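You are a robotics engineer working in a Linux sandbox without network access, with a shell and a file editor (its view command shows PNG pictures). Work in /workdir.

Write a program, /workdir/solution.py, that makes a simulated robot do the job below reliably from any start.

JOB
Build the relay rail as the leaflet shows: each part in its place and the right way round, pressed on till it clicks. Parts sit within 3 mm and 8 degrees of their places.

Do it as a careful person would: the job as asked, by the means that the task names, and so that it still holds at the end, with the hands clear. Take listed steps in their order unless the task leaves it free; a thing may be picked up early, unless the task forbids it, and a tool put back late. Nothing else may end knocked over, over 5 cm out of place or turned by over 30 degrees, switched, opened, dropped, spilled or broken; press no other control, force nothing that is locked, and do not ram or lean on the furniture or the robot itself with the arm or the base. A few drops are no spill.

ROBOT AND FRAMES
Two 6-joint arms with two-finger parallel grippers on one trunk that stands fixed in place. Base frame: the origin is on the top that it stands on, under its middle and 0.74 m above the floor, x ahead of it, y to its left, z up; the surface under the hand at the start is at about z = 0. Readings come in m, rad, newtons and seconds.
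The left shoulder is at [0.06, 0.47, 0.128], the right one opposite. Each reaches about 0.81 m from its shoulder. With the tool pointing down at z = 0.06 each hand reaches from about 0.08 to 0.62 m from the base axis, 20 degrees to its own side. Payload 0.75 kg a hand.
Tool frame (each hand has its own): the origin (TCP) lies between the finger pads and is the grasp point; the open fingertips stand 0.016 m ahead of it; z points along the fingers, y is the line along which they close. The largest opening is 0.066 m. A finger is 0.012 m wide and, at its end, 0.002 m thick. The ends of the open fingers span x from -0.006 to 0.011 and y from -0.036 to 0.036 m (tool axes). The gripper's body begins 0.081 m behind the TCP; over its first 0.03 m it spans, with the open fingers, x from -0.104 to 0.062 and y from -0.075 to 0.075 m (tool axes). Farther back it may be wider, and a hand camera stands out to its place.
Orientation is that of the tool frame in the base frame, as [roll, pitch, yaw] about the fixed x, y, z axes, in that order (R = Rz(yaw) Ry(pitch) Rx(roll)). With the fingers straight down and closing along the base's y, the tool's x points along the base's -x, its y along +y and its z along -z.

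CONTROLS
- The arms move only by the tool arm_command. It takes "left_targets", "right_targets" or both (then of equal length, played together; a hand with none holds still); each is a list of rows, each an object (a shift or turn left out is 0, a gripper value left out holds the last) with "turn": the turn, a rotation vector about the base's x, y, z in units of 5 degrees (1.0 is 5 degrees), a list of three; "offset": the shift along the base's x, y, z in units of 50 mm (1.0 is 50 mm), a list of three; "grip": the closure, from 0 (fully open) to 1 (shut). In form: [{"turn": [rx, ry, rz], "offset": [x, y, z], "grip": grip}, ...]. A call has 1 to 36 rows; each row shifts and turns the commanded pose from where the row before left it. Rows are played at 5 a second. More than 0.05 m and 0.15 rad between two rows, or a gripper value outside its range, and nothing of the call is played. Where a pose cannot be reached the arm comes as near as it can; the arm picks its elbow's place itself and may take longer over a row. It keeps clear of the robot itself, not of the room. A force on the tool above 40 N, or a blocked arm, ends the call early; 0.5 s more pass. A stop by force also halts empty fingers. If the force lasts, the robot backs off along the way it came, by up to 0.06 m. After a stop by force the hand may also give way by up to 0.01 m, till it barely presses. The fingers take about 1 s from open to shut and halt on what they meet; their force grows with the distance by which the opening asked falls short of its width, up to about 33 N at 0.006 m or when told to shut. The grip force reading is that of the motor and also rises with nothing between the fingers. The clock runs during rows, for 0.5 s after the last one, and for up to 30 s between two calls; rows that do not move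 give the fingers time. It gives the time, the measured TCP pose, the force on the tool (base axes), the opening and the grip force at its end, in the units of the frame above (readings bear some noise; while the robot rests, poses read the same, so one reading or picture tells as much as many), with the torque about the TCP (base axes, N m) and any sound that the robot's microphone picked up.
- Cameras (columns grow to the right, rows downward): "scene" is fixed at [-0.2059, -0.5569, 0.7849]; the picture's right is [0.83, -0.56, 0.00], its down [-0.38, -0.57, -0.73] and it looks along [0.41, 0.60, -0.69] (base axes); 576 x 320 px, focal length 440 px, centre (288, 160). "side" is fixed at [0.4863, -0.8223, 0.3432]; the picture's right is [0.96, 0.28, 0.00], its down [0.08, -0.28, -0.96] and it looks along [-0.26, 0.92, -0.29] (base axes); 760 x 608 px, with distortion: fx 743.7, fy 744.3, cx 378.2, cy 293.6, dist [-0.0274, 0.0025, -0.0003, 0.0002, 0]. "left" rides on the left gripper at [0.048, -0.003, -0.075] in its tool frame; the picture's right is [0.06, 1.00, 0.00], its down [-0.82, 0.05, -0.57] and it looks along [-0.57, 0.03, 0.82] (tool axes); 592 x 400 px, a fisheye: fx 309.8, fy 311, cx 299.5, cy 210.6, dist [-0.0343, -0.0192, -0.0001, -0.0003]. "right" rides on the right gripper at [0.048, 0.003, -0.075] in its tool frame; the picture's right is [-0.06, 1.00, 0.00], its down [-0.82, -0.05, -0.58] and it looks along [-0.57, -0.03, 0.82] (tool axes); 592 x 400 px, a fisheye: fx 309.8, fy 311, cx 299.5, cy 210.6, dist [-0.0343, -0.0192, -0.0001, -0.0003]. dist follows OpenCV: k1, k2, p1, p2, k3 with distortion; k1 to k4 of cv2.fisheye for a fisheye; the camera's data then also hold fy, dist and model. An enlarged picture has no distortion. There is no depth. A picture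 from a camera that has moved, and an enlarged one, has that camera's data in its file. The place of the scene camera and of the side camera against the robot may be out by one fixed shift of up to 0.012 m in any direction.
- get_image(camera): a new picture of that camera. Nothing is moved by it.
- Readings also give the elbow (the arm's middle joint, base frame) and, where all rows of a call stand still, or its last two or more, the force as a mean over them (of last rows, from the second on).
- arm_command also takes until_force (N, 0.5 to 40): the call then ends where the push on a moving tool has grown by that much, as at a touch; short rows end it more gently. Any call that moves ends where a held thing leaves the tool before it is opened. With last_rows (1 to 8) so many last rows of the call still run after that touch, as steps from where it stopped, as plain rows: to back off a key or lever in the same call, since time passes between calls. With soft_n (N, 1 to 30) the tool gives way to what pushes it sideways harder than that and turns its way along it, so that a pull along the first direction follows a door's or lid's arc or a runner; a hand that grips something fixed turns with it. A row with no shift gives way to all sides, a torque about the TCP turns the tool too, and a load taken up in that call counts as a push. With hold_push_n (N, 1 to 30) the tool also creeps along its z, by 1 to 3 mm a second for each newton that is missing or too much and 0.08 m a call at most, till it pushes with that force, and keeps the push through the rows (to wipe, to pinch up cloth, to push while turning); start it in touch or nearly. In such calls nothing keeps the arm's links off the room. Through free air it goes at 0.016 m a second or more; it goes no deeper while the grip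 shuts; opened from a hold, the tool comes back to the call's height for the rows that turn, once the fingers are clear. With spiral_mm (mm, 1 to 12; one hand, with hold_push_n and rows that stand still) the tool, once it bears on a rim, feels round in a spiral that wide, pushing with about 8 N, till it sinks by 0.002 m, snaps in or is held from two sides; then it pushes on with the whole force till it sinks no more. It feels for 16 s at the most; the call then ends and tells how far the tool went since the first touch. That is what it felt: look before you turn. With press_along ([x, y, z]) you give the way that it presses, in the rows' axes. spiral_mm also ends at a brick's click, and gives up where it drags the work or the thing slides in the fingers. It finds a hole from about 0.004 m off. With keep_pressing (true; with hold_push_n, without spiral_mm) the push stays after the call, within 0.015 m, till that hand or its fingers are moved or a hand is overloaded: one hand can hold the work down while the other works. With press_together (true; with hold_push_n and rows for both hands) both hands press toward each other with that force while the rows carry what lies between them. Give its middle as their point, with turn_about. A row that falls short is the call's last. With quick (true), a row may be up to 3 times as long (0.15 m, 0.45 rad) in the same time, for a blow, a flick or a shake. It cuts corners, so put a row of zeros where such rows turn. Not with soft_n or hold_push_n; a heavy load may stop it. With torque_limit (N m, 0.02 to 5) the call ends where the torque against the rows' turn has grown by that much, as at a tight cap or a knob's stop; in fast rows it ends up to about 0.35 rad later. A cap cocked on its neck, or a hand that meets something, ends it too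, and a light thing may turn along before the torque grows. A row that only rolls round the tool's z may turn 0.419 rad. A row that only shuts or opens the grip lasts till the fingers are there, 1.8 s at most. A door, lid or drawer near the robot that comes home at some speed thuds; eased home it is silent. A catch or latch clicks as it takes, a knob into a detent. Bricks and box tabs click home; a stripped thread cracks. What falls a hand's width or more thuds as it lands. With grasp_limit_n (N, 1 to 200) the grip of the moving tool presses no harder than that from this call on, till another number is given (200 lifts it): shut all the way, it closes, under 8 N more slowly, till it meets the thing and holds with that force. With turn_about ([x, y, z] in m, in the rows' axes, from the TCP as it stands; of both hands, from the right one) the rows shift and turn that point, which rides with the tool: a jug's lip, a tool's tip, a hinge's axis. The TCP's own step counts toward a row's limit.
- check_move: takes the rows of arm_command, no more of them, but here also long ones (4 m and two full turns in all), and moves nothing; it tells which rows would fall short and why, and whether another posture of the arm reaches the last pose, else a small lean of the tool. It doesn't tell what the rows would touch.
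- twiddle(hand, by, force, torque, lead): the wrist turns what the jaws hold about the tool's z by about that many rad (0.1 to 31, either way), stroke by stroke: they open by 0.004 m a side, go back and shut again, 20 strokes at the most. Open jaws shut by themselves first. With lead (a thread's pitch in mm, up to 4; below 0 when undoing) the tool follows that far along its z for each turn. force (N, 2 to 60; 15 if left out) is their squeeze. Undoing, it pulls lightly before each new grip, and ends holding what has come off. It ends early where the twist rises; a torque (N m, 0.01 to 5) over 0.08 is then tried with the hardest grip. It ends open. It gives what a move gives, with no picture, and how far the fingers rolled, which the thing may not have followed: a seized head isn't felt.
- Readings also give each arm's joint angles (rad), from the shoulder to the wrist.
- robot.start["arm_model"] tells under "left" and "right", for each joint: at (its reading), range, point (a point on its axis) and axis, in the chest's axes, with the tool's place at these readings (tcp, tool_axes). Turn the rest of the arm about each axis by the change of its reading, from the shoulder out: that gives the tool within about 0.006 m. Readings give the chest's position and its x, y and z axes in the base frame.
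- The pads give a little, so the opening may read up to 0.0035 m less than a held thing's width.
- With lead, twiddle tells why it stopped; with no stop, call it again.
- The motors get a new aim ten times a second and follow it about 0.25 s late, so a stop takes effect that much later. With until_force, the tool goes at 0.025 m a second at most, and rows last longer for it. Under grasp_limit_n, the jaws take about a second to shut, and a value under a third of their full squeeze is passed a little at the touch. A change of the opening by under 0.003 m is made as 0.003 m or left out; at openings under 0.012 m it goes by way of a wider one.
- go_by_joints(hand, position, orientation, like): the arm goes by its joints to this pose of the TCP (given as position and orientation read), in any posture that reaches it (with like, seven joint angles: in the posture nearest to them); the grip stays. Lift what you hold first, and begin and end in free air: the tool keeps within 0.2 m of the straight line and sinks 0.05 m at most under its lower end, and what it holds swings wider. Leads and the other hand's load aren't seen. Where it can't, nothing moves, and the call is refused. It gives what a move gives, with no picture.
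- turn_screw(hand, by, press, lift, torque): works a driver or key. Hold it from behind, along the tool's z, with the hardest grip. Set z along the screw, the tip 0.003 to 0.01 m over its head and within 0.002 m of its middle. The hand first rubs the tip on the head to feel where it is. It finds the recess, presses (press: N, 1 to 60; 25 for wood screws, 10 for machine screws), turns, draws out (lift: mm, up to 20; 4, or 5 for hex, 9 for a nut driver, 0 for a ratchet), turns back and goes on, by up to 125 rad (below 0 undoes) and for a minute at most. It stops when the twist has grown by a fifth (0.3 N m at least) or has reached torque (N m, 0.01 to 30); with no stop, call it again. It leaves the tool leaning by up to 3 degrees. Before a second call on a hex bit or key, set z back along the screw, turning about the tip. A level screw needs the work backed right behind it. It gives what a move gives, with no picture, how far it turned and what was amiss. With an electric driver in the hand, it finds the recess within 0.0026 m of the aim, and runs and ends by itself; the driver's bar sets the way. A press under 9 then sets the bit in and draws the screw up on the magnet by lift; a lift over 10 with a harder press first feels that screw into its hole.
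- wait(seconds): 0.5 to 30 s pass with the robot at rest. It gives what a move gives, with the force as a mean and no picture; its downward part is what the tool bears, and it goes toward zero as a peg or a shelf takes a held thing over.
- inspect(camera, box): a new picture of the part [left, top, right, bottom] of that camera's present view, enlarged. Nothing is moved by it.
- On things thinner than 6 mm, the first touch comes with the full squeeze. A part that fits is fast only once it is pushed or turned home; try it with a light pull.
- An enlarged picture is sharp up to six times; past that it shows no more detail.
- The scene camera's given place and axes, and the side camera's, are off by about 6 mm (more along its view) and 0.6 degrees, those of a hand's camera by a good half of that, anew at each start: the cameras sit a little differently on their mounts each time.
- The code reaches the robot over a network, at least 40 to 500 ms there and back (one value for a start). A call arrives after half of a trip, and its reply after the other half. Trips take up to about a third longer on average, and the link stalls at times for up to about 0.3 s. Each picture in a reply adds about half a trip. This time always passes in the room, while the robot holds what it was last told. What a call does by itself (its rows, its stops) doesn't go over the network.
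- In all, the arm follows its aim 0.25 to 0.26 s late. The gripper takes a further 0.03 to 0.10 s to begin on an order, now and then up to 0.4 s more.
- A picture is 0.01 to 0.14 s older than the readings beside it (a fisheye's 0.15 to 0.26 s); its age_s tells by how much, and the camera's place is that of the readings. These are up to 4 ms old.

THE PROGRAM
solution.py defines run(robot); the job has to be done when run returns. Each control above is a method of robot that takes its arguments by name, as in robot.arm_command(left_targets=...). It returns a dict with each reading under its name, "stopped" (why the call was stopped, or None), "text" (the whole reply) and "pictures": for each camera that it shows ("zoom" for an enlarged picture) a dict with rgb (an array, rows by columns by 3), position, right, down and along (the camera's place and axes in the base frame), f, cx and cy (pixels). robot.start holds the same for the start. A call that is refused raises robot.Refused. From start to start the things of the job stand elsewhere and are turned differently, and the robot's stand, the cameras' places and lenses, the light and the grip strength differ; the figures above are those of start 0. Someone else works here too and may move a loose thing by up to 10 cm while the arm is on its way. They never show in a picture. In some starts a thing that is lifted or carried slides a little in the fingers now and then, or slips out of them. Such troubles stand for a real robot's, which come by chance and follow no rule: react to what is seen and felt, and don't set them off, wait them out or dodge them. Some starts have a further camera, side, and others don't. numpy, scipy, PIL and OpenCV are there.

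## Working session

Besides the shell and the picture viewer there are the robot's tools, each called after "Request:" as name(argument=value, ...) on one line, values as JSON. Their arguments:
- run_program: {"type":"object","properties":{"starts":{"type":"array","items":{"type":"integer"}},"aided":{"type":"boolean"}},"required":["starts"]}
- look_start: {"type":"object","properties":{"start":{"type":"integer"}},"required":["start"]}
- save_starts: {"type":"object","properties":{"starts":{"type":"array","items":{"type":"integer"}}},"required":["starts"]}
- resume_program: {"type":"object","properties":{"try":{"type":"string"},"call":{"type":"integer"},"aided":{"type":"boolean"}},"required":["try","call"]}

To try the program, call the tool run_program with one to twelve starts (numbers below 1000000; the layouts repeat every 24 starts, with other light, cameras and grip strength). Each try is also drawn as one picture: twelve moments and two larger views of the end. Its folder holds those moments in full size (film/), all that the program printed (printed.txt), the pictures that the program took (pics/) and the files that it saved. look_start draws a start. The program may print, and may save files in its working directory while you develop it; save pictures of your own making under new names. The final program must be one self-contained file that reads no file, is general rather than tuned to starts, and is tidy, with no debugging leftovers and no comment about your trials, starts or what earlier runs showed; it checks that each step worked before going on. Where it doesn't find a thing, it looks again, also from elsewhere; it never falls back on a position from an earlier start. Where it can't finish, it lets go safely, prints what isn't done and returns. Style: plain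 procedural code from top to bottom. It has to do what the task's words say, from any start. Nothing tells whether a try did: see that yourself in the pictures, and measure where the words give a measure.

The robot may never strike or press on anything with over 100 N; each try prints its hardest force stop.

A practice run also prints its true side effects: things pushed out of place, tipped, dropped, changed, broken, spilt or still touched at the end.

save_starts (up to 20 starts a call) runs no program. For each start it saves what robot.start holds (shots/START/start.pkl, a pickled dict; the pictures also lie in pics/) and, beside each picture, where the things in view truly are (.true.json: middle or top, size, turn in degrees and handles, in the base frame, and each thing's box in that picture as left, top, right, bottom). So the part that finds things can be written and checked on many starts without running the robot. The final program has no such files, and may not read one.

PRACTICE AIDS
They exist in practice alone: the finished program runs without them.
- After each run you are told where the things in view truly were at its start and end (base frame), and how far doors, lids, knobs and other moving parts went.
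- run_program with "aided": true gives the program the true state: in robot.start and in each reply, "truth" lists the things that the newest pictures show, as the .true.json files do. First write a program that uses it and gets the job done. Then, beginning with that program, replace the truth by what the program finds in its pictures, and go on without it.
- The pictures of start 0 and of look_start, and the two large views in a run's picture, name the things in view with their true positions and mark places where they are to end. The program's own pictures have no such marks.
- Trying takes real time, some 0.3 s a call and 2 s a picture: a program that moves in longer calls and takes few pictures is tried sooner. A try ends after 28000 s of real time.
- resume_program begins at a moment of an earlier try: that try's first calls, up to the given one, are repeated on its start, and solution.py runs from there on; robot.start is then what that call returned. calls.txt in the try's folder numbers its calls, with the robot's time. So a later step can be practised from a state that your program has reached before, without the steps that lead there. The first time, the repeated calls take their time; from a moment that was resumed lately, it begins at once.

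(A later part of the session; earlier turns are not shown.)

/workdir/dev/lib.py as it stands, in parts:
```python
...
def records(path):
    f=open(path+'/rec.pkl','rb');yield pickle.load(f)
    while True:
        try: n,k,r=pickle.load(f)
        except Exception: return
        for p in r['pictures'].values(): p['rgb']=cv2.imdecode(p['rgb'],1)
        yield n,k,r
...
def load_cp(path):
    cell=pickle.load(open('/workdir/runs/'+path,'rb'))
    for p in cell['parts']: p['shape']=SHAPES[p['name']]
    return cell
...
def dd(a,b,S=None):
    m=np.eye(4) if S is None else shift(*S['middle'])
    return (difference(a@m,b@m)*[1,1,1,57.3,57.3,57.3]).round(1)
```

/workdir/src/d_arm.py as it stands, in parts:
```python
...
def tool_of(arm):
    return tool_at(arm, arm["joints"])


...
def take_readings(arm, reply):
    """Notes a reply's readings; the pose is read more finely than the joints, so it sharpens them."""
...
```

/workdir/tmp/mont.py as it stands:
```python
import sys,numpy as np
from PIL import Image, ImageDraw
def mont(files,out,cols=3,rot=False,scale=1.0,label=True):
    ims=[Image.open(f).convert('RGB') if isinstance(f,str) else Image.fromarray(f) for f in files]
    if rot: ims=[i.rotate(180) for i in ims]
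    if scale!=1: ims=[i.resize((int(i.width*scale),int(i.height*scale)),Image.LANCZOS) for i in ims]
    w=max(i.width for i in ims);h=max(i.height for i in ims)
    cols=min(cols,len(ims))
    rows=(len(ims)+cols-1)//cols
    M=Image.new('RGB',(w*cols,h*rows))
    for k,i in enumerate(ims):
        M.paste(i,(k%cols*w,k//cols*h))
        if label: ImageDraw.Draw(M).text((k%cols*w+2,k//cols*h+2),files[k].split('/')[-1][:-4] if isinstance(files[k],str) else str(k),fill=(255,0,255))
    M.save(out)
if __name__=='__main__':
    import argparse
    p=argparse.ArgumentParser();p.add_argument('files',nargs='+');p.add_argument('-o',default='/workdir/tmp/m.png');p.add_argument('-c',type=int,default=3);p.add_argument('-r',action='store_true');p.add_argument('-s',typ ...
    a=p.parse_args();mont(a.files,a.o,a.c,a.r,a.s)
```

```bash
cd /workdir && cat runs/019_start0/log.txt | cut -c1-220 | head -230; ls runs/019_start0 | head -100
```

```text
[173 269] measure end stop 0.54 [ 0.1  0.1  0.1 -0.2 -0.1  0.3] z -0.12 [0.01 0.   1.  ]
[173 269] PLAN end stop left 1.27 1 pinch [ 0.    0.   27.09] approach [ 0. -0. -1.]
[175 276] refit end stop 0.73 [-0.4 -0.3 -0.7  0.7  0.1  0.3]
[176 278] steer 0 [-1.  -0.6  0.9]
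[177 280] steer 1 [ 0.2 -0.5 -1. ]
[178 281] steer 2 [ 0.4 -0.8 -0.4]
[179 282] take [ 0.    0.85 -0.38] width 10.0 8.8
[183 294] register 0.69 [ 0.3  0.1  0.6  0.1  0.1 -0. ]
[184 294] register 0.7 [-0.  -0.3 -0.2 -0.4  0.4  0.1]
[184 294] refit end stop 0.6 [-0.5 -0.6  0.8  0.6  0.5  0.5]
[184 294] hold 0.6 [-0.5 -0.6  0.8  0.6  0.5  0.5]
[185 297] steer 0 [-0.6 -0.5 -0.4]
[186 298] steer 1 [-0.3 -0.8  0.7]
[187 300] steer 2 [0.  0.6 0.9]
[188 301] steer 3 [-0.1  0.6  0.7]
[189 303] down [ 4.6  0.2  1.3 -0.  -0.2  0.2]
[190 304] steer 0 [ 0.2 -0.4 -2.1]
[191 305] steer 1 [ 0.   0.3 -0.3]
[192 306] REPLY None ['heard: snap']
[192 306] press 5 [-0.4 -0.3 -0. ] [0.2, -1.1, 3.8]
[196 311] register 0.63 [-0.2  0.3 -0.1 -0.1 -0.1  0. ]
[197 311] register 0.67 [ 0.5 -0.3  0.3 -0.2  0.3  0. ]
[197 311] refit end stop 0.65 [-0.   0.  -0.1 -0.1  0.9 -0.7]
[197 311] CHECKPOINT 
[202 322] measure earth terminal 0.51 [ 0.2 -0.1  0.6 -0.5 -1.   0.2] z 0.08 [1.   0.   0.01]
[202 322] PLAN earth terminal left 25.16 2 pinch [ 0.  0. 45.] approach [-1.  0. -0.]
[204 329] refit earth terminal 0.77 [ 0.4 -0.2 -0.2 -0.1  0.2  0. ]
[205 331] steer 0 [-0.6 -0.2  1.1]
[206 332] steer 1 [-0.2 -0.5 -0.7]
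[207 334] steer 2 [-0.3 -0.1  0.2]
[208 335] take [ 0.21  0.   -0.2 ] width 46.0 45.6
[211 341] refit earth terminal 0.76 [-0.2 -0.4  0.3 -0.2  0.1 -0.3]
[211 341] hold 0.76 [-0.2 -0.4  0.3 -0.2  0.1 -0.3]
[212 344] steer 0 [ 0.2 -0.   0.9]
[213 345] steer 1 [ 0.3 -0.5  0.8]
[214 346] steer 2 [-0.9  0.9  1. ]
[221 362] measure earth terminal 0.59 [-0.5  0.1  0.1 -0.3 -0.4  0. ] z 0.22 [ 1.    0.01 -0.  ]
[221 362] PLAN earth terminal right 12.21 1 pinch [ 0.  0. 45.] approach [-0.64  0.   -0.77]
[223 368] refit earth terminal 0.74 [-0.1 -0.9 -0.4 -0.2  0.4  0.1]
[224 370] steer 0 [ 0.8  0.6 -0. ]
[225 372] steer 1 [ 0.4 -1.3  0.5]
[226 374] steer 2 [-0.9 -0.5  1.3]
[227 375] steer 3 [-0.  -0.1  0.8]
[228 377] take [ 0.84  0.   -0.1 ] width 46.0 45.6
[233 396] register 0.68 [-0.6 -0.   0.1 -0.2 -0.1  0. ]
[234 396] register 0.55 [-0.2  0.1 -0.2 -0.3 -0.1  0.2]
[234 396] refit earth terminal 0.47 [ 1.7  0.1  0.7  0.5  0.5 -0.2]
[234 396] hold 0.47 [ 1.7  0.1  0.7  0.5  0.5 -0.2]
[235 399] steer 0 [ 0.4 -0.7  0.5]
[236 400] steer 1 [0.6 0.7 0. ]
[237 402] steer 2 [-0.6  0.  -0.1]
[238 404] down [ 3.4 -0.3  1.9  0.  -0.1  0.3]
[239 405] steer 0 [1.  0.8 0.9]
[240 406] steer 1 [0.8 0.5 0.3]
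[241 407] steer 2 [ 0.6  0.6 -0.9]
[242 408] press 5 [-0.4  0.2  0.8] [0.2, -3.8, 13.2]
[243 410] press 8 [-0.3  0.1  0.7] [-3.8, -9.1, 12.4]
[244 411] press 11 [-0.5  0.1  0.7] [-1.4, -4.8, 14.4]
[245 412] press 14 [-0.7 -0.   0.6] [0.2, -3.4, 19.3]
[246 413] press 17 [-0.6 -0.1  0.5] [-2.5, -6.8, 18.9]
[247 415] press 20 [-0.6  0.   0.4] [-3.9, -7.3, 22.5]
[248 416] REPLY None ['heard: snap']
[248 416] press 23 [-0.7 -1.1 -0.7] [0.2, -2.4, 26.7]
[252 420] register 0.71 [-0.3  0.1  0.4 -0.2 -0.   0. ]
[253 420] register 0.54 [-0.3  0.1 -0.3 -0.3 -0.1  0.1]
[253 420] refit earth terminal 0.63 [ 0.2  0.1 -0.3 -0.2  0.1 -0.4]
[253 420] CHECKPOINT 
[258 434] measure green lamp 0.38 [ 0.  -0.7  0.4 -5.2 -2.5  0.9] z 7.71 [ 0.01 -1.    0.03]
[258 434] PLAN green lamp left 29.79 2 pinch [ 0.   -1.35 22.32] approach [ 0.    0.98 -0.17]
[260 440] refit green lamp 0.57 [ 0.6 -0.3 -0.9 -0.2 -0.  -0.7]
[261 442] steer 0 [-1.9 -0.1  1.2]
[262 443] steer 1 [-0.  -0.5  1.6]
[263 445] steer 2 [ 2.2 -0.   1.3]
[264 446] steer 3 [-0.2  0.5 -0.5]
[265 447] take [ 0.    0.51 -0.45] width 15.0 13.8
[268 455] refit green lamp 0.6 [ 0.2 -0.3  1.6  2.3 -0.   0.1]
[268 455] hold 0.6 [ 0.2 -0.3  1.6  2.3 -0.   0.1]
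[269 457] steer 0 [-2.3 -0.6  1.3]
[270 459] steer 1 [-0.3 -0.1 -1.4]
[271 460] steer 2 [0.  0.1 2.6]
[273 463] CHECKPOINT 
[277 471] measure fuse carrier 0.51 [-0.1  0.3  0.5 -0.1  0.3  0.2] z 6.46 [-1.   -0.   -0.04]
[277 471] PLAN fuse carrier left 26.74 2 pinch [-6.  0. 23.] approach [1. 0. 0.]
[279 479] refit fuse carrier 0.6 [ 0.2 -0.2  0.3 -0.3  0.9  0. ]
[280 481] steer 0 [-0.6 -0.1  1.9]
[281 483] steer 1 [-0.4 -0.2  0.3]
[282 484] steer 2 [-0.3 -0.4  0.2]
[283 486] take [-0.15  0.   -0.34] width 34.0 32.8
[286 492] refit fuse carrier 0.56 [ 0.1  0.  -1.7  2.9 -0.1  0.1]
[286 492] hold 0.56 [ 0.1  0.  -1.7  2.9 -0.1  0.1]
[287 494] steer 0 [-0.7 -0.4 -0.9]
[288 496] steer 1 [1.1 0.3 1.6]
[289 498] steer 2 [0.2 0.2 1.6]
[291 501] CHECKPOINT 
[295 509] measure neutral terminal 0.61 [-0.   0.1  0.2 -0.3 -0.7 -0.2] z -0.38 [ 1. -0. -0.]
[295 509] PLAN neutral terminal left 29.18 2 pinch [ 0.  0. 45.] approach [-1.  0. -0.]
[297 517] refit neutral terminal 0.76 [ 0.4  0.1 -0.6 -0.6 -0.1  0.1]
[298 519] steer 0 [-0.3 -0.5  0.4]
[299 521] steer 1 [ 0.7 -0.3 -0.8]
[300 522] steer 2 [0.9 0.3 0.1]
[301 523] take [0.08 0.   0.71] width 46.0 45.5
[304 528] refit neutral terminal 0.77 [ 0.5 -0.4  1.5  0.2 -0.1 -0.2]
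[304 528] hold 0.77 [ 0.5 -0.4  1.5  0.2 -0.1 -0.2]
[305 530] steer 0 [-1.2 -0.3 -2.4]
[306 532] steer 1 [ 0.8 -0.8  0.3]
[307 534] steer 2 [ 0.5 -0.9  0.2]
[313 543] measure neutral terminal 0.61 [-0.1  0.4  0.3  0.4 -0.2  0.1] z -0.37 [ 1. -0. -0.]
[313 543] PLAN neutral terminal left 15.17 1 pinch [ 0.  0. 45.] approach [-0.87  0.   -0.5 ]
[315 547] refit neutral terminal 0.82 [ 0.2 -0.  -0.7  0.   0.6  0.1]
[316 549] steer 0 [-0.5 -0.6 -0.9]
[317 551] steer 1 [-0.4  0.  -0.3]
[318 552] steer 2 [-0.2 -0.5 -0.4]
[319 554] take [-0.39  0.    0.12] width 46.0 45.4
[323 566] register 0.53 [ 1.5  0.   0.3 -0.1 -0.3 -0.2]
[324 566] register 0.57 [-0.2  0.6 -0.  -0.2  0.1 -0. ]
[324 566] refit neutral terminal 0.74 [-1.8  0.1 -0.2  0.6 -0.8  0. ]
[324 566] hold 0.74 [-1.8  0.1 -0.2  0.6 -0.8  0. ]
[325 568] steer 0 [-1.3 -0.4 -1.2]
[326 569] steer 1 [ 1.3 -0.4  1.4]
[327 571] steer 2 [ 0.3  0.  -1.3]
[328 572] steer 3 [-0.1  0.  -0.7]
[329 574] down [ 2.9 -0.1  1.2  0.  -0.   0. ]
[330 575] steer 0 [ 1.5 -0.3 -0.5]
[331 576] steer 1 [ 1.  -0.5 -0.5]
[332 578] steer 2 [-0.3 -0.5  0.7]
[333 579] press 5 [-0.2 -0.2  2.7] [4.0, -5.6, 6.8]
[334 580] press 8 [-0.3  0.2  1.2] [5.1, -6.1, 6.3]
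[335 582] press 11 [-0.   0.5  1. ] [3.1, -5.4, 12.7]
[336 583] press 14 [0.  0.5 0.9] [0.9, -3.1, 17.3]
[337 584] press 17 [0.4 0.5 0.8] [2.7, -3.7, 17.9]
[338 585] REPLY None ['heard: snap']
[338 585] press 20 [ 0.8  0.6 -0.3] [1.4, -2.7, 22.8]
[342 590] register 0.53 [ 1.4 -0.   0.4 -0.1 -0.2 -0.2]
[343 590] register 0.6 [-0.2  0.3  0.3 -0.3  0.1  0. ]
[343 590] refit neutral terminal 0.65 [-0.   0.1 -0.2 -0.  -0.1  0.6]
[343 590] CHECKPOINT 
[348 602] measure line terminal 0.56 [ 0.7 -0.7  1.2 -2.1 -0.9 -0. ] z -0.29 [-1.  0. -0.]
[348 602] PLAN line terminal left 28.22 2 pinch [ 0.  0. 45.] approach [1. 0. 0.]
[350 606] refit line terminal 0.59 [-0.6  0.1 -0.2 -0.4  0.1  0. ]
[351 609] steer 0 [-0.9 -1.3 -3.6]
[352 610] steer 1 [-0.5 -0.4 -0.3]
[353 612] steer 2 [-0.6 -0.4  0.4]
[354 613] take [-0.37  0.    0.64] width 46.0 45.5
[357 622] refit line terminal 0.58 [-0.1 -0.   0.6 -0.1  0.1 -0.5]
[357 622] hold 0.58 [-0.1 -0.   0.6 -0.1  0.1 -0.5]
[358 624] steer 0 [-1.3 -0.9 -2.3]
[359 626] steer 1 [-0.6 -0.4 -0.4]
[360 627] steer 2 [-0.3 -0.3  1.2]
[367 642] measure line terminal 0.53 [-0.4  0.   0.8 -0.3 -0.3  0.1] z 1.06 [-1.   -0.01 -0.  ]
[367 642] PLAN line terminal right 14.88 1 pinch [-2.7  0.  45. ] approach [ 0.64  0.   -0.77]
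[369 647] refit line terminal 0.59 [-0.2 -0.5 -0.6 -0.4  0.6  0.1]
[370 650] steer 0 [-0.5  0.9  2.7]
[371 651] steer 1 [ 0.4  0.3 -0.5]
[372 652] steer 2 [-1.9  0.3  1.7]
[373 654] steer 3 [ 2.8 -1.2 -3.5]
[374 655] take [3.54 0.   0.43] width 46.0 45.5
[380 676] register 0.69 [-0.2 -0.2  0.1 -0.3  0.1  0.1]
[381 676] register 0.54 [ 0.2  0.   0.1 -0.4 -0.   0. ]
[381 676] refit line terminal 0.67 [ 0.7  0.  -1.  -0.9  0.1 -0. ]
[381 676] hold 0.67 [ 0.7  0.  -1.  -0.9  0.1 -0. ]
[382 679] steer 0 [-0.4  0.3  0.4]
[383 680] steer 1 [ 0.1 -0.1 -0.4]
[384 681] steer 2 [-0.4 -0.5  1. ]
[385 683] steer 3 [-0.3  1.  -0.2]
[386 684] steer 4 [ 1.7 -0.3 -3.1]
[387 685] steer 5 [-0.6  0.7  0.5]
[388 686] steer 6 [-0.9  0.5  0.5]
[389 688] steer 7 [ 0.7 -0.5 -2.1]
[390 689] down [ 4.4 -0.1  2.2  0.1 -0.   0. ]
[391 690] steer 0 [ 1.5 -0.  -0. ]
[392 692] steer 1 [ 1.   0.7 -0.8]
[393 693] steer 2 [ 1.   0.8 -1. ]
[394 694] press 5 [1.3 0.5 0.7] [-3.4, -8.9, 9.4]
[395 695] press 8 [0.9 0.6 0.4] [-4.0, -8.0, 11.5]
[396 697] press 11 [0.7 0.6 0.4] [-2.0, -5.6, 12.2]
[397 698] press 14 [0.5 0.4 0.3] [-1.5, -7.1, 15.0]
[398 699] REPLY None ['heard: snap']
[398 699] press 17 [-0.3  0.3 -0.8] [3.3, 3.8, 19.0]
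[402 704] register 0.65 [-0.2  0.1  0.1 -0.4  0.   0.1]
[403 704] register 0.54 [ 0.1  0.  -0.  -0.4 -0.   0.1]
[403 704] refit line terminal 0.57 [ 0.   0.1 -0.3 -0.1  0.4  0. ]
[403 704] CHECKPOINT 
[408 716] measure line terminal 0.56 [ 0.3 -0.2  0.1 -1.  -0.   0.1] z -0.77 [1.   0.01 0.  ]
[408 716] PLAN line terminal left 28.54 2 pinch [ 2.7  0.  45. ] approach [-1.  0. -0.]
[410 720] refit line terminal 0.64 [-0.2  0.1  0.4  0.7  0.2 -0.1]
[411 722] steer 0 [-0.6 -0.1 -1.5]
[412 723] steer 1 [-0.2 -0.3 -0.4]
[413 725] steer 2 [0.1 0.  0.2]
[414 726] take [0.17 0.   0.11] width 46.0 45.3
[417 736] refit line terminal 0.47 [-0.5  0.1 -1.6 -0.2  3.3 -0. ]
[417 736] hold 0.47 [-0.5  0.1 -1.6 -0.2  3.3 -0. ]
[418 738] steer 0 [ 0.2 -1.9 -2.9]
[419 739] steer 1 [-0.4  0.1  0.2]
[420 741] steer 2 [-0.1 -0.   1.4]
[426 749] measure line terminal 0.53 [-0.2 -0.4 -0.9  0.3 -0.3  0.4] z -0.43 [ 1.    0.01 -0.  ]
[426 749] PLAN line terminal left 16.1 1 pinch [ 0.  0. 45.] approach [-0.64  0.   -0.77]
[429 758] refit line terminal 0.41 [ 1.2  0.3 -0.2 -0.4 -0.4 -0.2]
[430 760] steer 0 [-0.3 -0.8 -2.6]
[431 762] steer 1 [1.  1.3 0.1]
[432 764] steer 2 [-1.3 -1.  -0.7]
[433 765] steer 3 [0.6 0.6 1.4]
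[434 766] steer 4 [-0.8 -1.1 -0.1]
[435 768] take [-0.15  0.    0.84] width 46.0 45.4
[439 782] register 0.65 [-0.1  0.4 -1.4  0.  -0.1 -0.2]
[440 782] register 0.5 [-0.2  0.1  0.4 -0.4  0.2 -0.1]
[440 782] refit line terminal 0.42 [-0.5 -1.   0.3 -0.6 -0.8 -1.4]
[440 782] hold 0.42 [-0.5 -1.   0.3 -0.6 -0.8 -1.4]
[441 784] steer 0 [ 0.5 -0.9 -2. ]
[442 785] steer 1 [-0.5 -0.5 -0.8]
[443 786] steer 2 [0.6 0.2 1.6]
[444 788] steer 3 [-0.   0.5 -0.6]
[445 789] down [ 2.9 -0.6  1.4 -0.   0.1  0.1]
[446 791] steer 0 [ 1.9 -1.2 -0.6]
[447 792] steer 1 [ 1.  -1.3 -0.2]
[448 793] steer 2 [ 0.8 -1.3 -0.1]
[449 794] press 5 [ 0.7 -1.   1.4] [1.9, -4.0, 5.8]
[450 796] press 8 [ 0.8 -1.1  1.1] [2.2, -3.0, 7.2]
[451 797] press 11 [ 0.8 -1.1  1.1] [3.8, -6.3, 10.3]
[452 798] REPLY None ['heard: snap']
[452 798] press 14 [ 1.2 -0.7  0.4] [4.0, -5.1, 15.1]
[456 802] register 0.7 [ 0.1  0.2 -1.8  0.1  0.1 -0.2]
[457 802] register 0.47 [-0.1  0.   0.3 -0.4  0.1 -0.1]
[457 802] refit line terminal 0.54 [ 0.4 -0.1  0.4  0.  -0.   0.8]
[457 802] CHECKPOINT 
[462 814] measure fuse terminal 0.7 [ 0.1  0.1 -0.2  0.5  0.5 -0.1] z -0.97 [ 1.    0.01 -0.01]
[462 814] PLAN fuse terminal left 18.79 1 pinch [ 0.   0.  39.6] approach [-0.64  0.   -0.77]
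[464 820] refit fuse terminal 0.68 [ 0.2  1.4 -0.3  0.2 -0.3  0. ]
[465 822] steer 0 [ 0.8 -0.9 -1.1]
[466 824] steer 1 [-0.4  1.  -0.7]
[467 825] steer 2 [ 0.5 -0.5  1.5]
calls.txt
cp197.pkl
cp253.pkl
cp273.pkl
cp291.pkl
cp343.pkl
cp403.pkl
cp457.pkl
cp488.pkl
cp520.pkl
cp552.pkl
film
film.png
log.txt
pics
printed.txt
rec.pkl
solution.py
v0173_measure.jpg
v0184_hold0.jpg
v0184_hold1.jpg
v0197_done0.jpg
v0197_done1.jpg
v0202_measure.jpg
v0211_hold0.jpg
v0221_measure.jpg
v0234_hold0.jpg
v0234_hold1.jpg
v0253_done0.jpg
v0253_done1.jpg
v0258_measure.jpg
v0268_hold0.jpg
v0277_measure.jpg
v0286_hold0.jpg
v0295_measure.jpg
v0304_hold0.jpg
v0313_measure.jpg
v0324_hold0.jpg
v0324_hold1.jpg
v0343_done0.jpg
v0343_done1.jpg
v0348_measure.jpg
v0357_hold0.jpg
v0367_measure.jpg
v0381_hold0.jpg
v0381_hold1.jpg
v0403_done0.jpg
v0403_done1.jpg
v0408_measure.jpg
v0417_hold0.jpg
v0426_measure.jpg
v0440_hold0.jpg
v0440_hold1.jpg
v0457_done0.jpg
v0457_done1.jpg
v0462_measure.jpg
v0474_hold0.jpg
v0474_hold1.jpg
v0488_done0.jpg
v0488_done1.jpg
v0493_measure.jpg
v0507_hold0.jpg
v0507_hold1.jpg
v0520_done0.jpg
v0520_done1.jpg
v0525_measure.jpg
v0537_hold0.jpg
v0537_hold1.jpg
v0552_done0.jpg
v0552_done1.jpg
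```

```bash
cd /workdir && tail -n +231 runs/019_start0/log.txt | cut -c1-200; cat dev/sheet.py; python dev/sheet.py 5 340 'runs/019_start0/v05*.jpg'; cat tmp/x_cal.py tmp/det1.py
```

```text
[468 826] steer 3 [0.4 0.4 0.1]
[469 828] take [ 0.06  0.   -0.25] width 44.0 43.2
[473 840] register 0.52 [ 0.5 -0.2 -0.  -0.3 -0.2 -0.1]
[474 840] register 0.54 [ 0.   0.   0.5 -0.4  0.2  0.1]
[474 840] refit fuse terminal 0.58 [-1.8 -0.2  0.8 -0.5 -0.4  0.4]
[474 840] hold 0.58 [-1.8 -0.2  0.8 -0.5 -0.4  0.4]
[475 842] steer 0 [ 0.3 -0.5 -1. ]
[476 843] steer 1 [ 0.7 -0.1  2.6]
[477 845] REPLY None ['heard: pop']
[477 845] steer 2 [ 0.9 -0.2  2.3]
[478 846] steer 3 [ 0.8 -0.3  0.8]
[479 847] steer 4 [-0.  -0.3 -0.3]
[480 849] REPLY None ['heard: snap']
[480 849] down [ 4.2 -0.2  2.6 -0.2  0.2  0.2]
[481 850] steer 0 [ 2.2 -0.3  0.3]
[482 851] steer 1 [ 1.6 -0.2  0.5]
[483 853] steer 2 [ 1.5 -0.3  0.5]
[487 857] register 0.63 [ 0.1 -0.2 -1.4  0.1 -0.1 -0.1]
[488 857] register 0.55 [-0.3  0.1  0.2 -0.2  0.3  0.2]
[488 857] refit fuse terminal 0.51 [ 0.2 -0.2  1.5 -0.2  0.1  0.3]
[488 857] CHECKPOINT 
[493 868] measure bridge 0.52 [-0.2 -0.6 -1.3 -7.   1.4 -0.6] z -0.77 [ 0.01  1.   -0.03]
[493 868] PLAN bridge left 21.97 1 pinch [ 0.   2.5 22.7] approach [ 0.   -0.87 -0.5 ]
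[495 873] refit bridge 0.7 [ 0.8  1.8 -1.2 -0.9  0.5  0.3]
[496 875] steer 0 [ 0.2 -0.5 -1.7]
[497 877] steer 1 [ 0.9 -0.3  1.6]
[498 878] steer 2 [ 1.8 -0.6  1.1]
[499 880] steer 3 [ 1.8 -0.2  1.2]
[500 881] steer 4 [ 1.3 -0.5  1.2]
[501 882] steer 5 [ 1.5 -0.3  1.2]
[502 883] take [0.   1.2  0.06] width 30.0 28.8
[506 896] register 0.6 [-0.1  0.5 -1.2 -0.4 -0.3 -0. ]
[507 896] register 0.62 [-0.3  0.3 -0.5 -0.4  0.   0.1]
[507 896] refit bridge 0.68 [ 0.  -0.4  0.7  3.3 -1.  -0.6]
[507 896] hold 0.68 [ 0.  -0.4  0.7  3.3 -1.  -0.6]
[507 896] refit line terminal 0.73 [-0.   0.1  0.2  0.  -0.2  0.1]
[507 896] refit line terminal 0.59 [ 0.  -0.  -0.2  0.   0.1 -0.3]
[508 898] steer 0 [ 1.4 -0.6  0.7]
[509 900] steer 1 [-0.2 -0.6 -1.1]
[510 901] steer 2 [-0.8 -0.3 -0.6]
[511 902] steer 3 [-0.4 -0.8 -1.8]
[512 904] steer 4 [ 1.5 -0.1  0.6]
[513 905] steer 5 [-0.3  0.3 -0.5]
[514 907] down [-0.3  0.5  1.9  0.1 -0.1  0. ]
[515 908] REPLY None ['heard: snap']
[515 908] press 5 [0.4 0.4 0.5] [-2.1, 2.2, 9.5]
[519 913] register 0.54 [-0.2  0.3 -0.6 -0.2 -0.1  0.1]
[520 913] register 0.64 [-0.2  0.1 -0.5 -0.3 -0.   0.1]
[520 913] refit bridge 0.73 [-0.2  0.3  0.1  1.  -0.1  0.2]
[520 913] CHECKPOINT 
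[525 924] measure fuse carrier 0.51 [-0.4  0.  -1.  -4.  -0.5 -0.3] z -1.51 [-1.   -0.01 -0.07]
[525 924] PLAN fuse carrier left 15.94 1 pinch [-2.7   0.   27.95] approach [ 0.77  0.   -0.64]
[527 929] refit fuse carrier 0.71 [-0.1 -2.3 -1.   2.6  0.6  0.3]
[528 931] steer 0 [ 1.2 -0.3  0.6]
[529 932] steer 1 [-1.2 -0.2  0.9]
[530 934] steer 2 [ 0.3  0.4 -0.5]
[531 935] take [0.47 0.   0.36] width 34.0 32.8
[536 952] register 0.72 [ 0.4 -0.1 -0.9 -0.2  0.  -0.1]
[537 952] register 0.37 [ 0.1 -0.3 -0.5 -0.4  0.3  0.2]
[537 952] refit fuse carrier 0.4 [-2.2  0.9  0.5 -0.5 -0.2  0. ]
[537 952] hold 0.4 [-2.2  0.9  0.5 -0.5 -0.2  0. ]
[537 952] refit fuse terminal 0.44 [-0.   0.1 -0.2  0.2 -0.4 -0.5]
[538 954] steer 0 [ 0.5 -0.6 -1.6]
[539 955] steer 1 [-1.   0.2 -3. ]
[540 956] steer 2 [0.7 0.6 0.5]
[541 958] steer 3 [-0.4 -1.4 -0.6]
[542 959] steer 4 [ 0.1 -0.8 -0.1]
[543 960] steer 5 [ 0.2 -0.7 -0.2]
[544 962] down [ 2.1  1.3  6.6  0.1 -0.6 -0.1]
[545 964] press 5 [2.7 1.2 7.7] [0.9, 2.2, 7.8]
[546 965] press 8 [3.2 1.2 6.4] [-0.9, 0.8, 10.7]
[547 966] REPLY None ['heard: snap']
[547 966] press 11 [2.3 0.5 4.1] [-1.3, 2.1, 11.1]
[551 970] register 0.66 [ 0.2 -0.1 -1.5 -0.2  0.1  0. ]
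[552 970] register 0.39 [ 0.7 -0.1 -0.2 -0.5  0.4  0.2]
[552 970] refit fuse carrier 0.52 [ 1.4  0.1  2.6 -0.   2.9 -0.2]
[552 970] CHECKPOINT 
import sys,glob,cv2,numpy as np
fs=[f for g in sys.argv[3:] for f in sorted(glob.glob(g))];n=int(sys.argv[1]);s=int(sys.argv[2]);ims=[]
for f in fs:
    im=cv2.resize(cv2.imread(f),(s,s),interpolation=cv2.INTER_AREA);cv2.putText(im,f.split('/')[-1][:-4],(3,13),0,.42,(0,255,255),1);ims.append(im)
ims+=[ims[0]*0]*(-len(ims)%n)
cv2.imwrite('/workdir/tmp/m.png',np.vstack([np.hstack(ims[i:i+n]) for i in range(0,len(ims),n)]))
def run(robot):
    cell=make_cell(robot);views=[];close=[]
    st=int(_os.getcwd().split('start')[-1]);truth=[t for s,t in _pk.load(open('/workdir/tmp/truth.pkl','rb')) if s==st%24]
    extra={4:[(85,176,8),(185,131,35),(177,-62,15)],7:[(243,166,10),(62,84,8),(135,86,15)]}.get(st%24,[])
    global fixtures_round
    f0=fixtures_round;fixtures_round=lambda a:f0(a)+[block(box(2000,2000,(0,58)))]
    for arm in cell['arms']: park(cell,arm)
    for arm in cell['arms']:
        ok=calibrate(cell,arm)
        print(ok,len(arm['sightings']));log(solve_errors(arm),arm['shoulder'][:3,3],arm['offsets']/DEG,arm['errors'][9:])
        park(cell,arm)
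    l,r=[a['shoulder'][:3,3] for a in cell['arms']];d=l-r;B=shift(*((l+r)/2*[1,1,0]))@turn(0,0,np.arctan2(d[1],d[0])-np.pi/2)@shift(-60,0,0)
    for arm in cell['arms']:
        side=-np.sign(arm['origin'][1])
        for x,y in ((80,-160),(80,0),(80,150),(250,190),(250,0),(250,-160),(420,-110),(420,40),(420,190),(540,150),(540,-20)):
            if side>0 and x>500: continue
            t=np.array([side*min(x,370 if side>0 else 999),y,10.]);J,W=viewpoints(cell,arm,t,290)
            if not len(J): log('no view',t);continue
            j=J[(np.abs(J-arm['goal']).max(1)*.3+np.hypot(W[:,0],W[:,1])).argmin()]
            if not travel(cell,arm,j,rest=2): log('no route',t);continue
            e=arm['joints']-j;n=_N[0];settle(cell,arm,.7);log('err',e*1e3,_N[0]-n,arm['trim']*1e3,difference(tool_at(arm,arm['joints']),tool_at(arm,j))[:3])
            views.append(snap(cell,arm,t,140))
        if extra:
          for t,name,n in [(np.array(e,float),'relay',5) for e in extra]+[(carry(B,np.array(t['centre'])*1000),t['name'],3) for t in truth]:
            if t[0]*side<0: continue
            J,W=viewpoints(cell,arm,t,185,(0,.4,.8));seen=[]
            for k in range(n):
                if not len(J): break
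                c=np.abs(J-arm['goal']).max(1)*.1+(np.hypot(W[:,0],W[:,1]) if k==0 else np.max([W@w for w in seen],0)*3)
                i=c.argmin();seen.append(W[i])
                if travel(cell,arm,J[i],rest=2): close.append((name,t,snap(cell,arm,t,50)))
        park(cell,arm)
    _pk.dump((cell['arms'],views,close,B),open('survey.pkl','wb'))
import sys;sys.path.insert(0,"/workdir/dev")
from lib import *
NAMES=list(SHAPES)+['end stop','line terminal']
TR=pickle.load(open('tmp/truth.pkl','rb'))
def load(d):
    arms,V,_,B=pickle.load(open(d+'/survey.pkl','rb'))
    for a in arms:
        if 'casts' not in a:
            a['casts']=[]
            for v in 2*[v for v in V if v['arm']==a['name']]: v['table']=table_colour(a,v)
    return {'arms':arms,'fixtures':fixtures_round(arms),'parts':[{'name':n,'shape':SHAPES[n],'pose':None,'done':False} for n in NAMES]},V,B
if __name__=='__main__':
  for d in sys.argv[1:]:
    cell,V,B=load(d);st=int(d.split('start')[-1])%24;t=time.process_time()
    left=find_parts(cell,V);T=np.array([carry(B,np.array(t['centre'])*1000) for s,t in TR if s==st]);o=[]
    for p in cell['parts']:
        n=''.join(w[:3] for w in p['name'].split())
        if p['pose'] is None: o.append(n+':MISSING(%.2f)'%max([0]+[f[0] for f in cell['found'] if f[2]==p['name']]));continue
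        c=carry(p['pose'],p['shape']['corners']);m=(c.min(0)+c.max(0))/2;e=np.linalg.norm(T-m,axis=1).min()
        o.append('%s:%.2f'%(n,p['score'])+('' if e<12 or 'relay' in p['name'] else '(OFF %d)'%e)+(' z%.1f'%c[:,2].min() if abs(c[:,2].min())>1.2 else '')+(' tilt%d'%np.degrees(np.arccos(np.abs(p['pose'][2,:3]).max())) if np.abs(p['pose'][2,:3]).max()<.997 else ''))
    false=[(round(float(f[0]),2),f[2]) for f in cell['found'] if f[0]>.3 and not any(p['name']==f[2] and p['pose'] is not None and np.linalg.norm(carry(p['pose'],p['shape']['middle'])-carry(f[1],p['shape']['middle']))<25 for p in cell['parts'])]
    print(d[5:],'%.0fs'%(time.process_time()-t),len(cell['found']),', '.join(o),'| false',sorted(false)[::-1][:3],flush=True)
    pickle.dump([(p['name'],p['pose'],p.get('score')) for p in cell['parts']],open(d+'/found.pkl','wb'))
```

View /workdir/tmp/m.png

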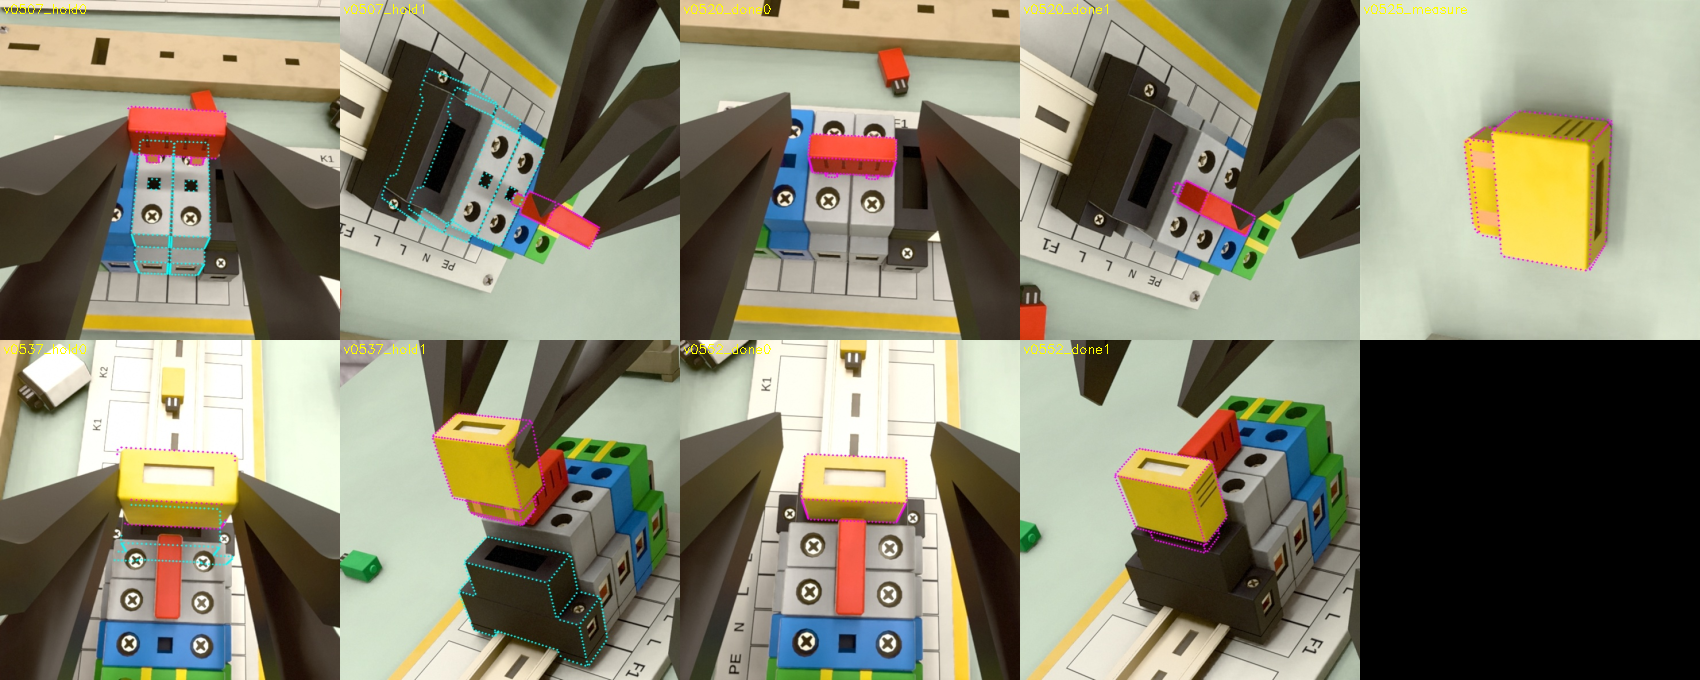

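```bash
cd /workdir && cat runs/019_start0/printed.txt | head; ls runs/019_start0/film runs/019_start0/pics | head -40; python dev/sheet.py 4 430 'runs/019_start0/v04[578]*.jpg' 'runs/019_start0/v0552*.jpg'; sed -n 470,490p runs/019_start0/calls.txt | cut -c1-200
```

```text
real 474 cpu 26
runs/019_start0/film:
00_259s.png
01_294s.png
02_346s.png
03_389s.png
04_434s.png
05_483s.png
06_566s.png
07_631s.png
08_700s.png
09_777s.png
10_913s.png
11_971s.png

runs/019_start0/pics:
203_zoom.json
203_zoom.png
205_zoom.json
205_zoom.png
208_zoom.json
208_zoom.png
217_zoom.json
217_zoom.png
218_zoom.json
218_zoom.png
231_zoom.json
231_zoom.png
232_zoom.json
232_zoom.png
235_zoom.json
235_zoom.png
237_zoom.json
237_zoom.png
240_zoom.json
240_zoom.png
247_zoom.json
247_zoom.png
256_zoom.json
256_zoom.png
258_zoom.json
470 829.8 s arm_command
471 835.5 s arm_command
472 839.5 s arm_command
473 839.7 s inspect
474 839.9 s inspect
475 841.8 s arm_command
476 843.0 s arm_command
477 844.7 s arm_command
478 845.9 s arm_command
479 847.1 s arm_command
480 848.9 s arm_command
481 850.1 s arm_command
482 851.4 s arm_command
483 852.6 s arm_command
484 853.9 s arm_command
485 854.9 s arm_command
486 857.2 s arm_command
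487 857.3 s inspect
488 857.5 s inspect
489 862.5 s arm_command
490 865.3 s arm_command
```

View /workdir/tmp/m.png

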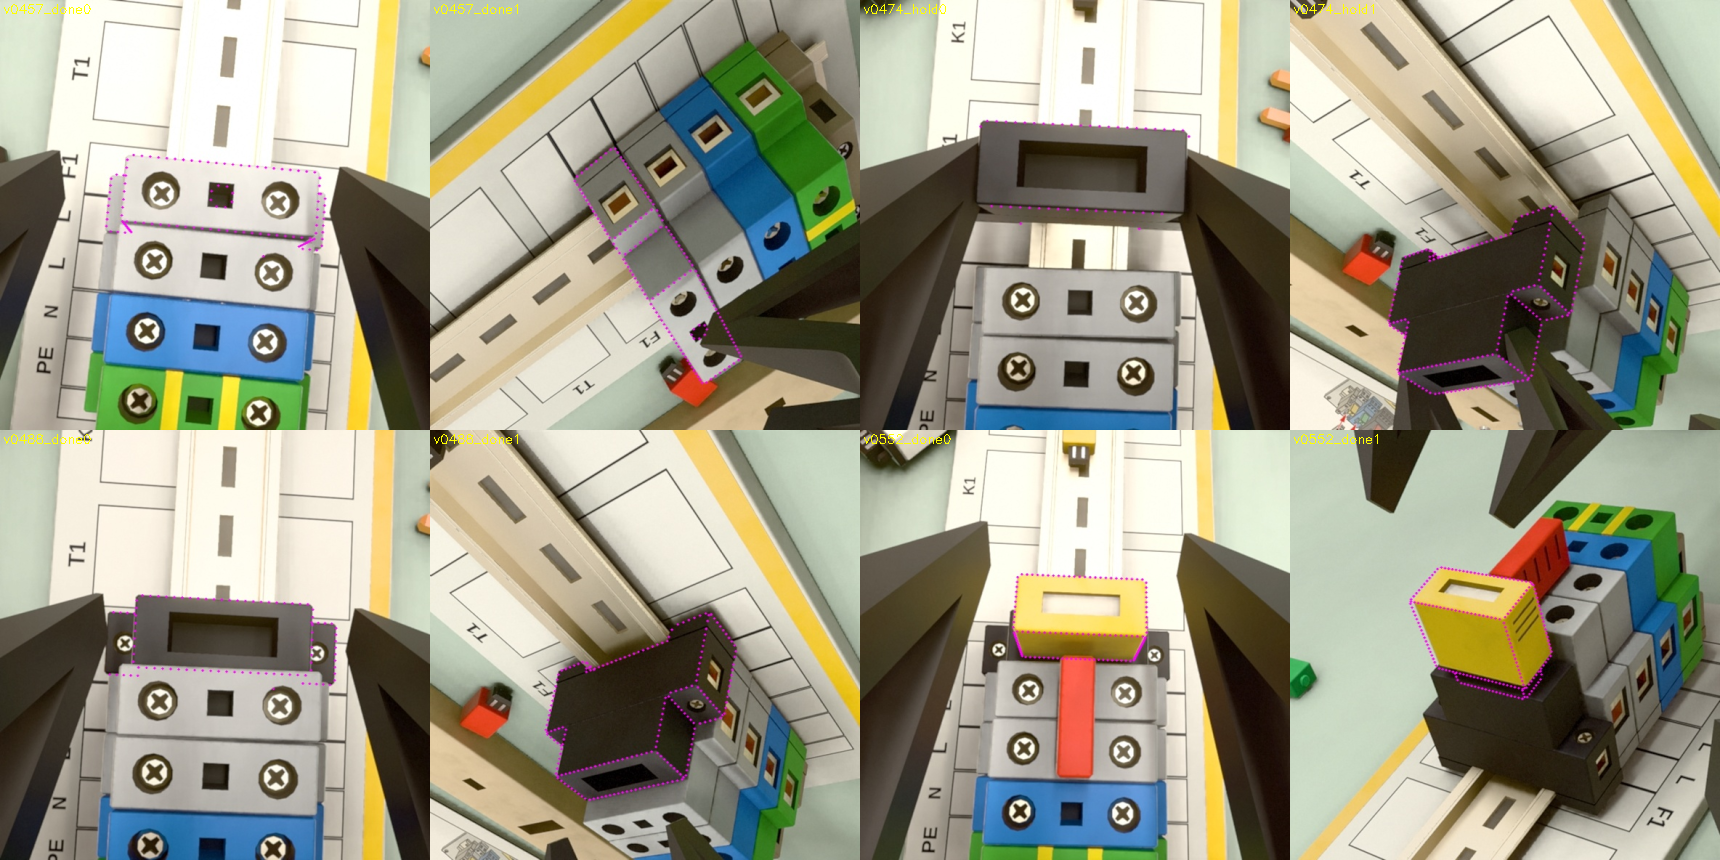

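```bash
cd /workdir && cat > tmp/t.py <<'E'
import sys;sys.path.insert(0,"/workdir/dev")
from lib import *
cell=load_cp('019_start0/cp488.pkl');arm=cell['arms'][0];part=cell['parts'][5]
R=records('runs/019_start0');next(R);n=169
for name,k,r in R:
    n+=1
    if name=='arm_command' and (470<=n<=486):
        take_readings(arm,r);print(n,list(k),len(list(k.values())[0]),dd(tool_of(arm)@arm['hold'],part['place']),r['left_ft_force'],r['left_opening'],r.get('heard'),r['right_ft_force'])
    if n==477: print(r['text'])
for p in cell['parts'][:6]: print(p['name'],dd(p['pose'],p['place']))
E
python tmp/t.py; python -c "
import cv2;im=cv2.imread('/workdir/runs/019_start0/film.png');print(im.shape)"
```

```text
470 ['left_targets'] 8 [-248.7  137.    31.3   84.3  -58.1   84.9] [1.1, -1.0, -7.9] 0.0432 None [-6.7, -0.2, -5.4]
471 ['left_targets'] 25 [  12.8    0.4   26.1    1.2   -1.1 -179.6] [1.2, -0.6, 4.5] 0.0432 None [-5.2, -1.5, -5.5]
472 ['right_targets'] 17 [  12.8    0.4   26.     1.2   -1.2 -179.6] [1.6, 0.4, 4.9] 0.0432 None [-1.4, -7.3, 0.8]
475 ['left_targets'] 5 [  4.   -0.5  15.5  -0.6  -0.1 179.6] [5.4, -7.0, -1.6] 0.0432 None [0.3, -7.6, 0.3]
476 ['left_targets'] 3 [  4.4   0.   13.6  -0.5  -0.3 179.8] [0.5, 0.7, 7.6] 0.0432 None [-1.2, -6.9, 0.0]
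477 ['left_targets'] 5 [  4.6  -0.3   9.8  -0.5   0.2 179.9] [1.0, -2.2, 6.3] 0.0433 pop [0.3, -7.6, 0.3]
time_s: 844.7
left_position: [0.2698, 0.0467, 0.0635]
left_orientation: [-3.07, -0.672, -1.695]
left_ft_force: [1.0, -2.2, 6.3]
left_wrist_torque: [0.16, 0.2, -0.25]
left_opening: 0.0433
left_grip_force: 33.1
left_joint angles: [0.955, 0.243, 0.0, 1.997, 0.888, 0.492, 1.712]
left_elbow: [0.1349, 0.3639, 0.4047]
right_position: [0.1798, -0.0562, 0.1617]
right_orientation: [-2.871, 0.756, -2.052]
right_ft_force: [0.3, -7.6, 0.3]
right_wrist_torque: [-0.24, 0.02, -0.3]
right_opening: 0.066
right_grip_force: 0.1
right_joint angles: [1.534, -0.03, 0.0, 2.04, -0.885, 0.747, 1.108]
right_elbow: [0.062, -0.42, 0.4299]
left joints allow a turn about the tool's z of: [4.712, -1.222]
chest position: [0.0, 0.0, 0.1279]
chest axes: [[1.0, 0.0, 0.0], [0.0, 1.0, 0.0], [0.0, 0.0, 1.0]]
heard: pop
478 ['left_targets'] 3 [   4.4   -0.5    8.3    0.3   -0.4 -179.9] [0.9, -0.5, 5.5] 0.0433 None [-0.9, -7.1, 0.9]
479 ['left_targets'] 3 [  3.4  -0.4   7.2   0.3   0.1 179.9] [6.0, -8.7, -3.1] 0.0433 None [-0.4, -7.2, 0.0]
480 ['left_targets'] 6 [   4.    -0.3    2.6   -0.4   -0.3 -179.8] [0.7, -1.1, 5.5] 0.0433 snap [0.7, -7.0, 0.2]
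481 ['left_targets'] 3 [   2.2   -0.     2.3    0.     0.7 -179.9] [10.1, -18.8, -7.2] 0.0433 None [-0.5, -7.2, 0.6]
482 ['left_targets'] 3 [  1.8  -0.    2.4  -0.4  -0.5 179.8] [6.2, -14.2, -9.2] 0.0435 None [0.3, -7.5, 1.2]
483 ['left_targets'] 3 [  1.7  -0.1   2.5  -0.4  -0.4 179.9] [7.0, -17.3, -9.3] 0.0435 None [-1.2, -7.1, 1.0]
484 ['left_targets'] 3 [   1.2   -0.2    2.2   -0.     0.1 -179.8] [2.0, -5.3, 0.4] 0.0435 None [0.2, -7.3, 1.0]
485 ['left_targets'] 1 [  -1.5   -1.1    0.1   -0.3   -0.5 -179.9] [0.8, -2.2, 0.0] 0.0505 None [-1.0, -6.9, 0.4]
486 ['left_targets'] 8 [  -5.7   -1.9   30.9   -1.3   -1.8 -179.8] [0.5, -1.8, -7.3] 0.0505 None [0.0, -8.2, 0.5]
end stop [-0.4 -0.  -0.1 -0.1  0.9 -0.7]
earth terminal [ 0.1 -0.  -0.3 -0.2  0.1 -0.4]
neutral terminal [ 0.   0.1 -0.2 -0.  -0.1  0.6]
line terminal [-0.2  0.1 -0.3 -0.1  0.4  0. ]
line terminal [ 0.4 -0.   0.4  0.  -0.   0.8]
fuse terminal [ 0.1 -0.3  1.5 -0.2  0.1  0.3]
(1000, 1280, 3)
```

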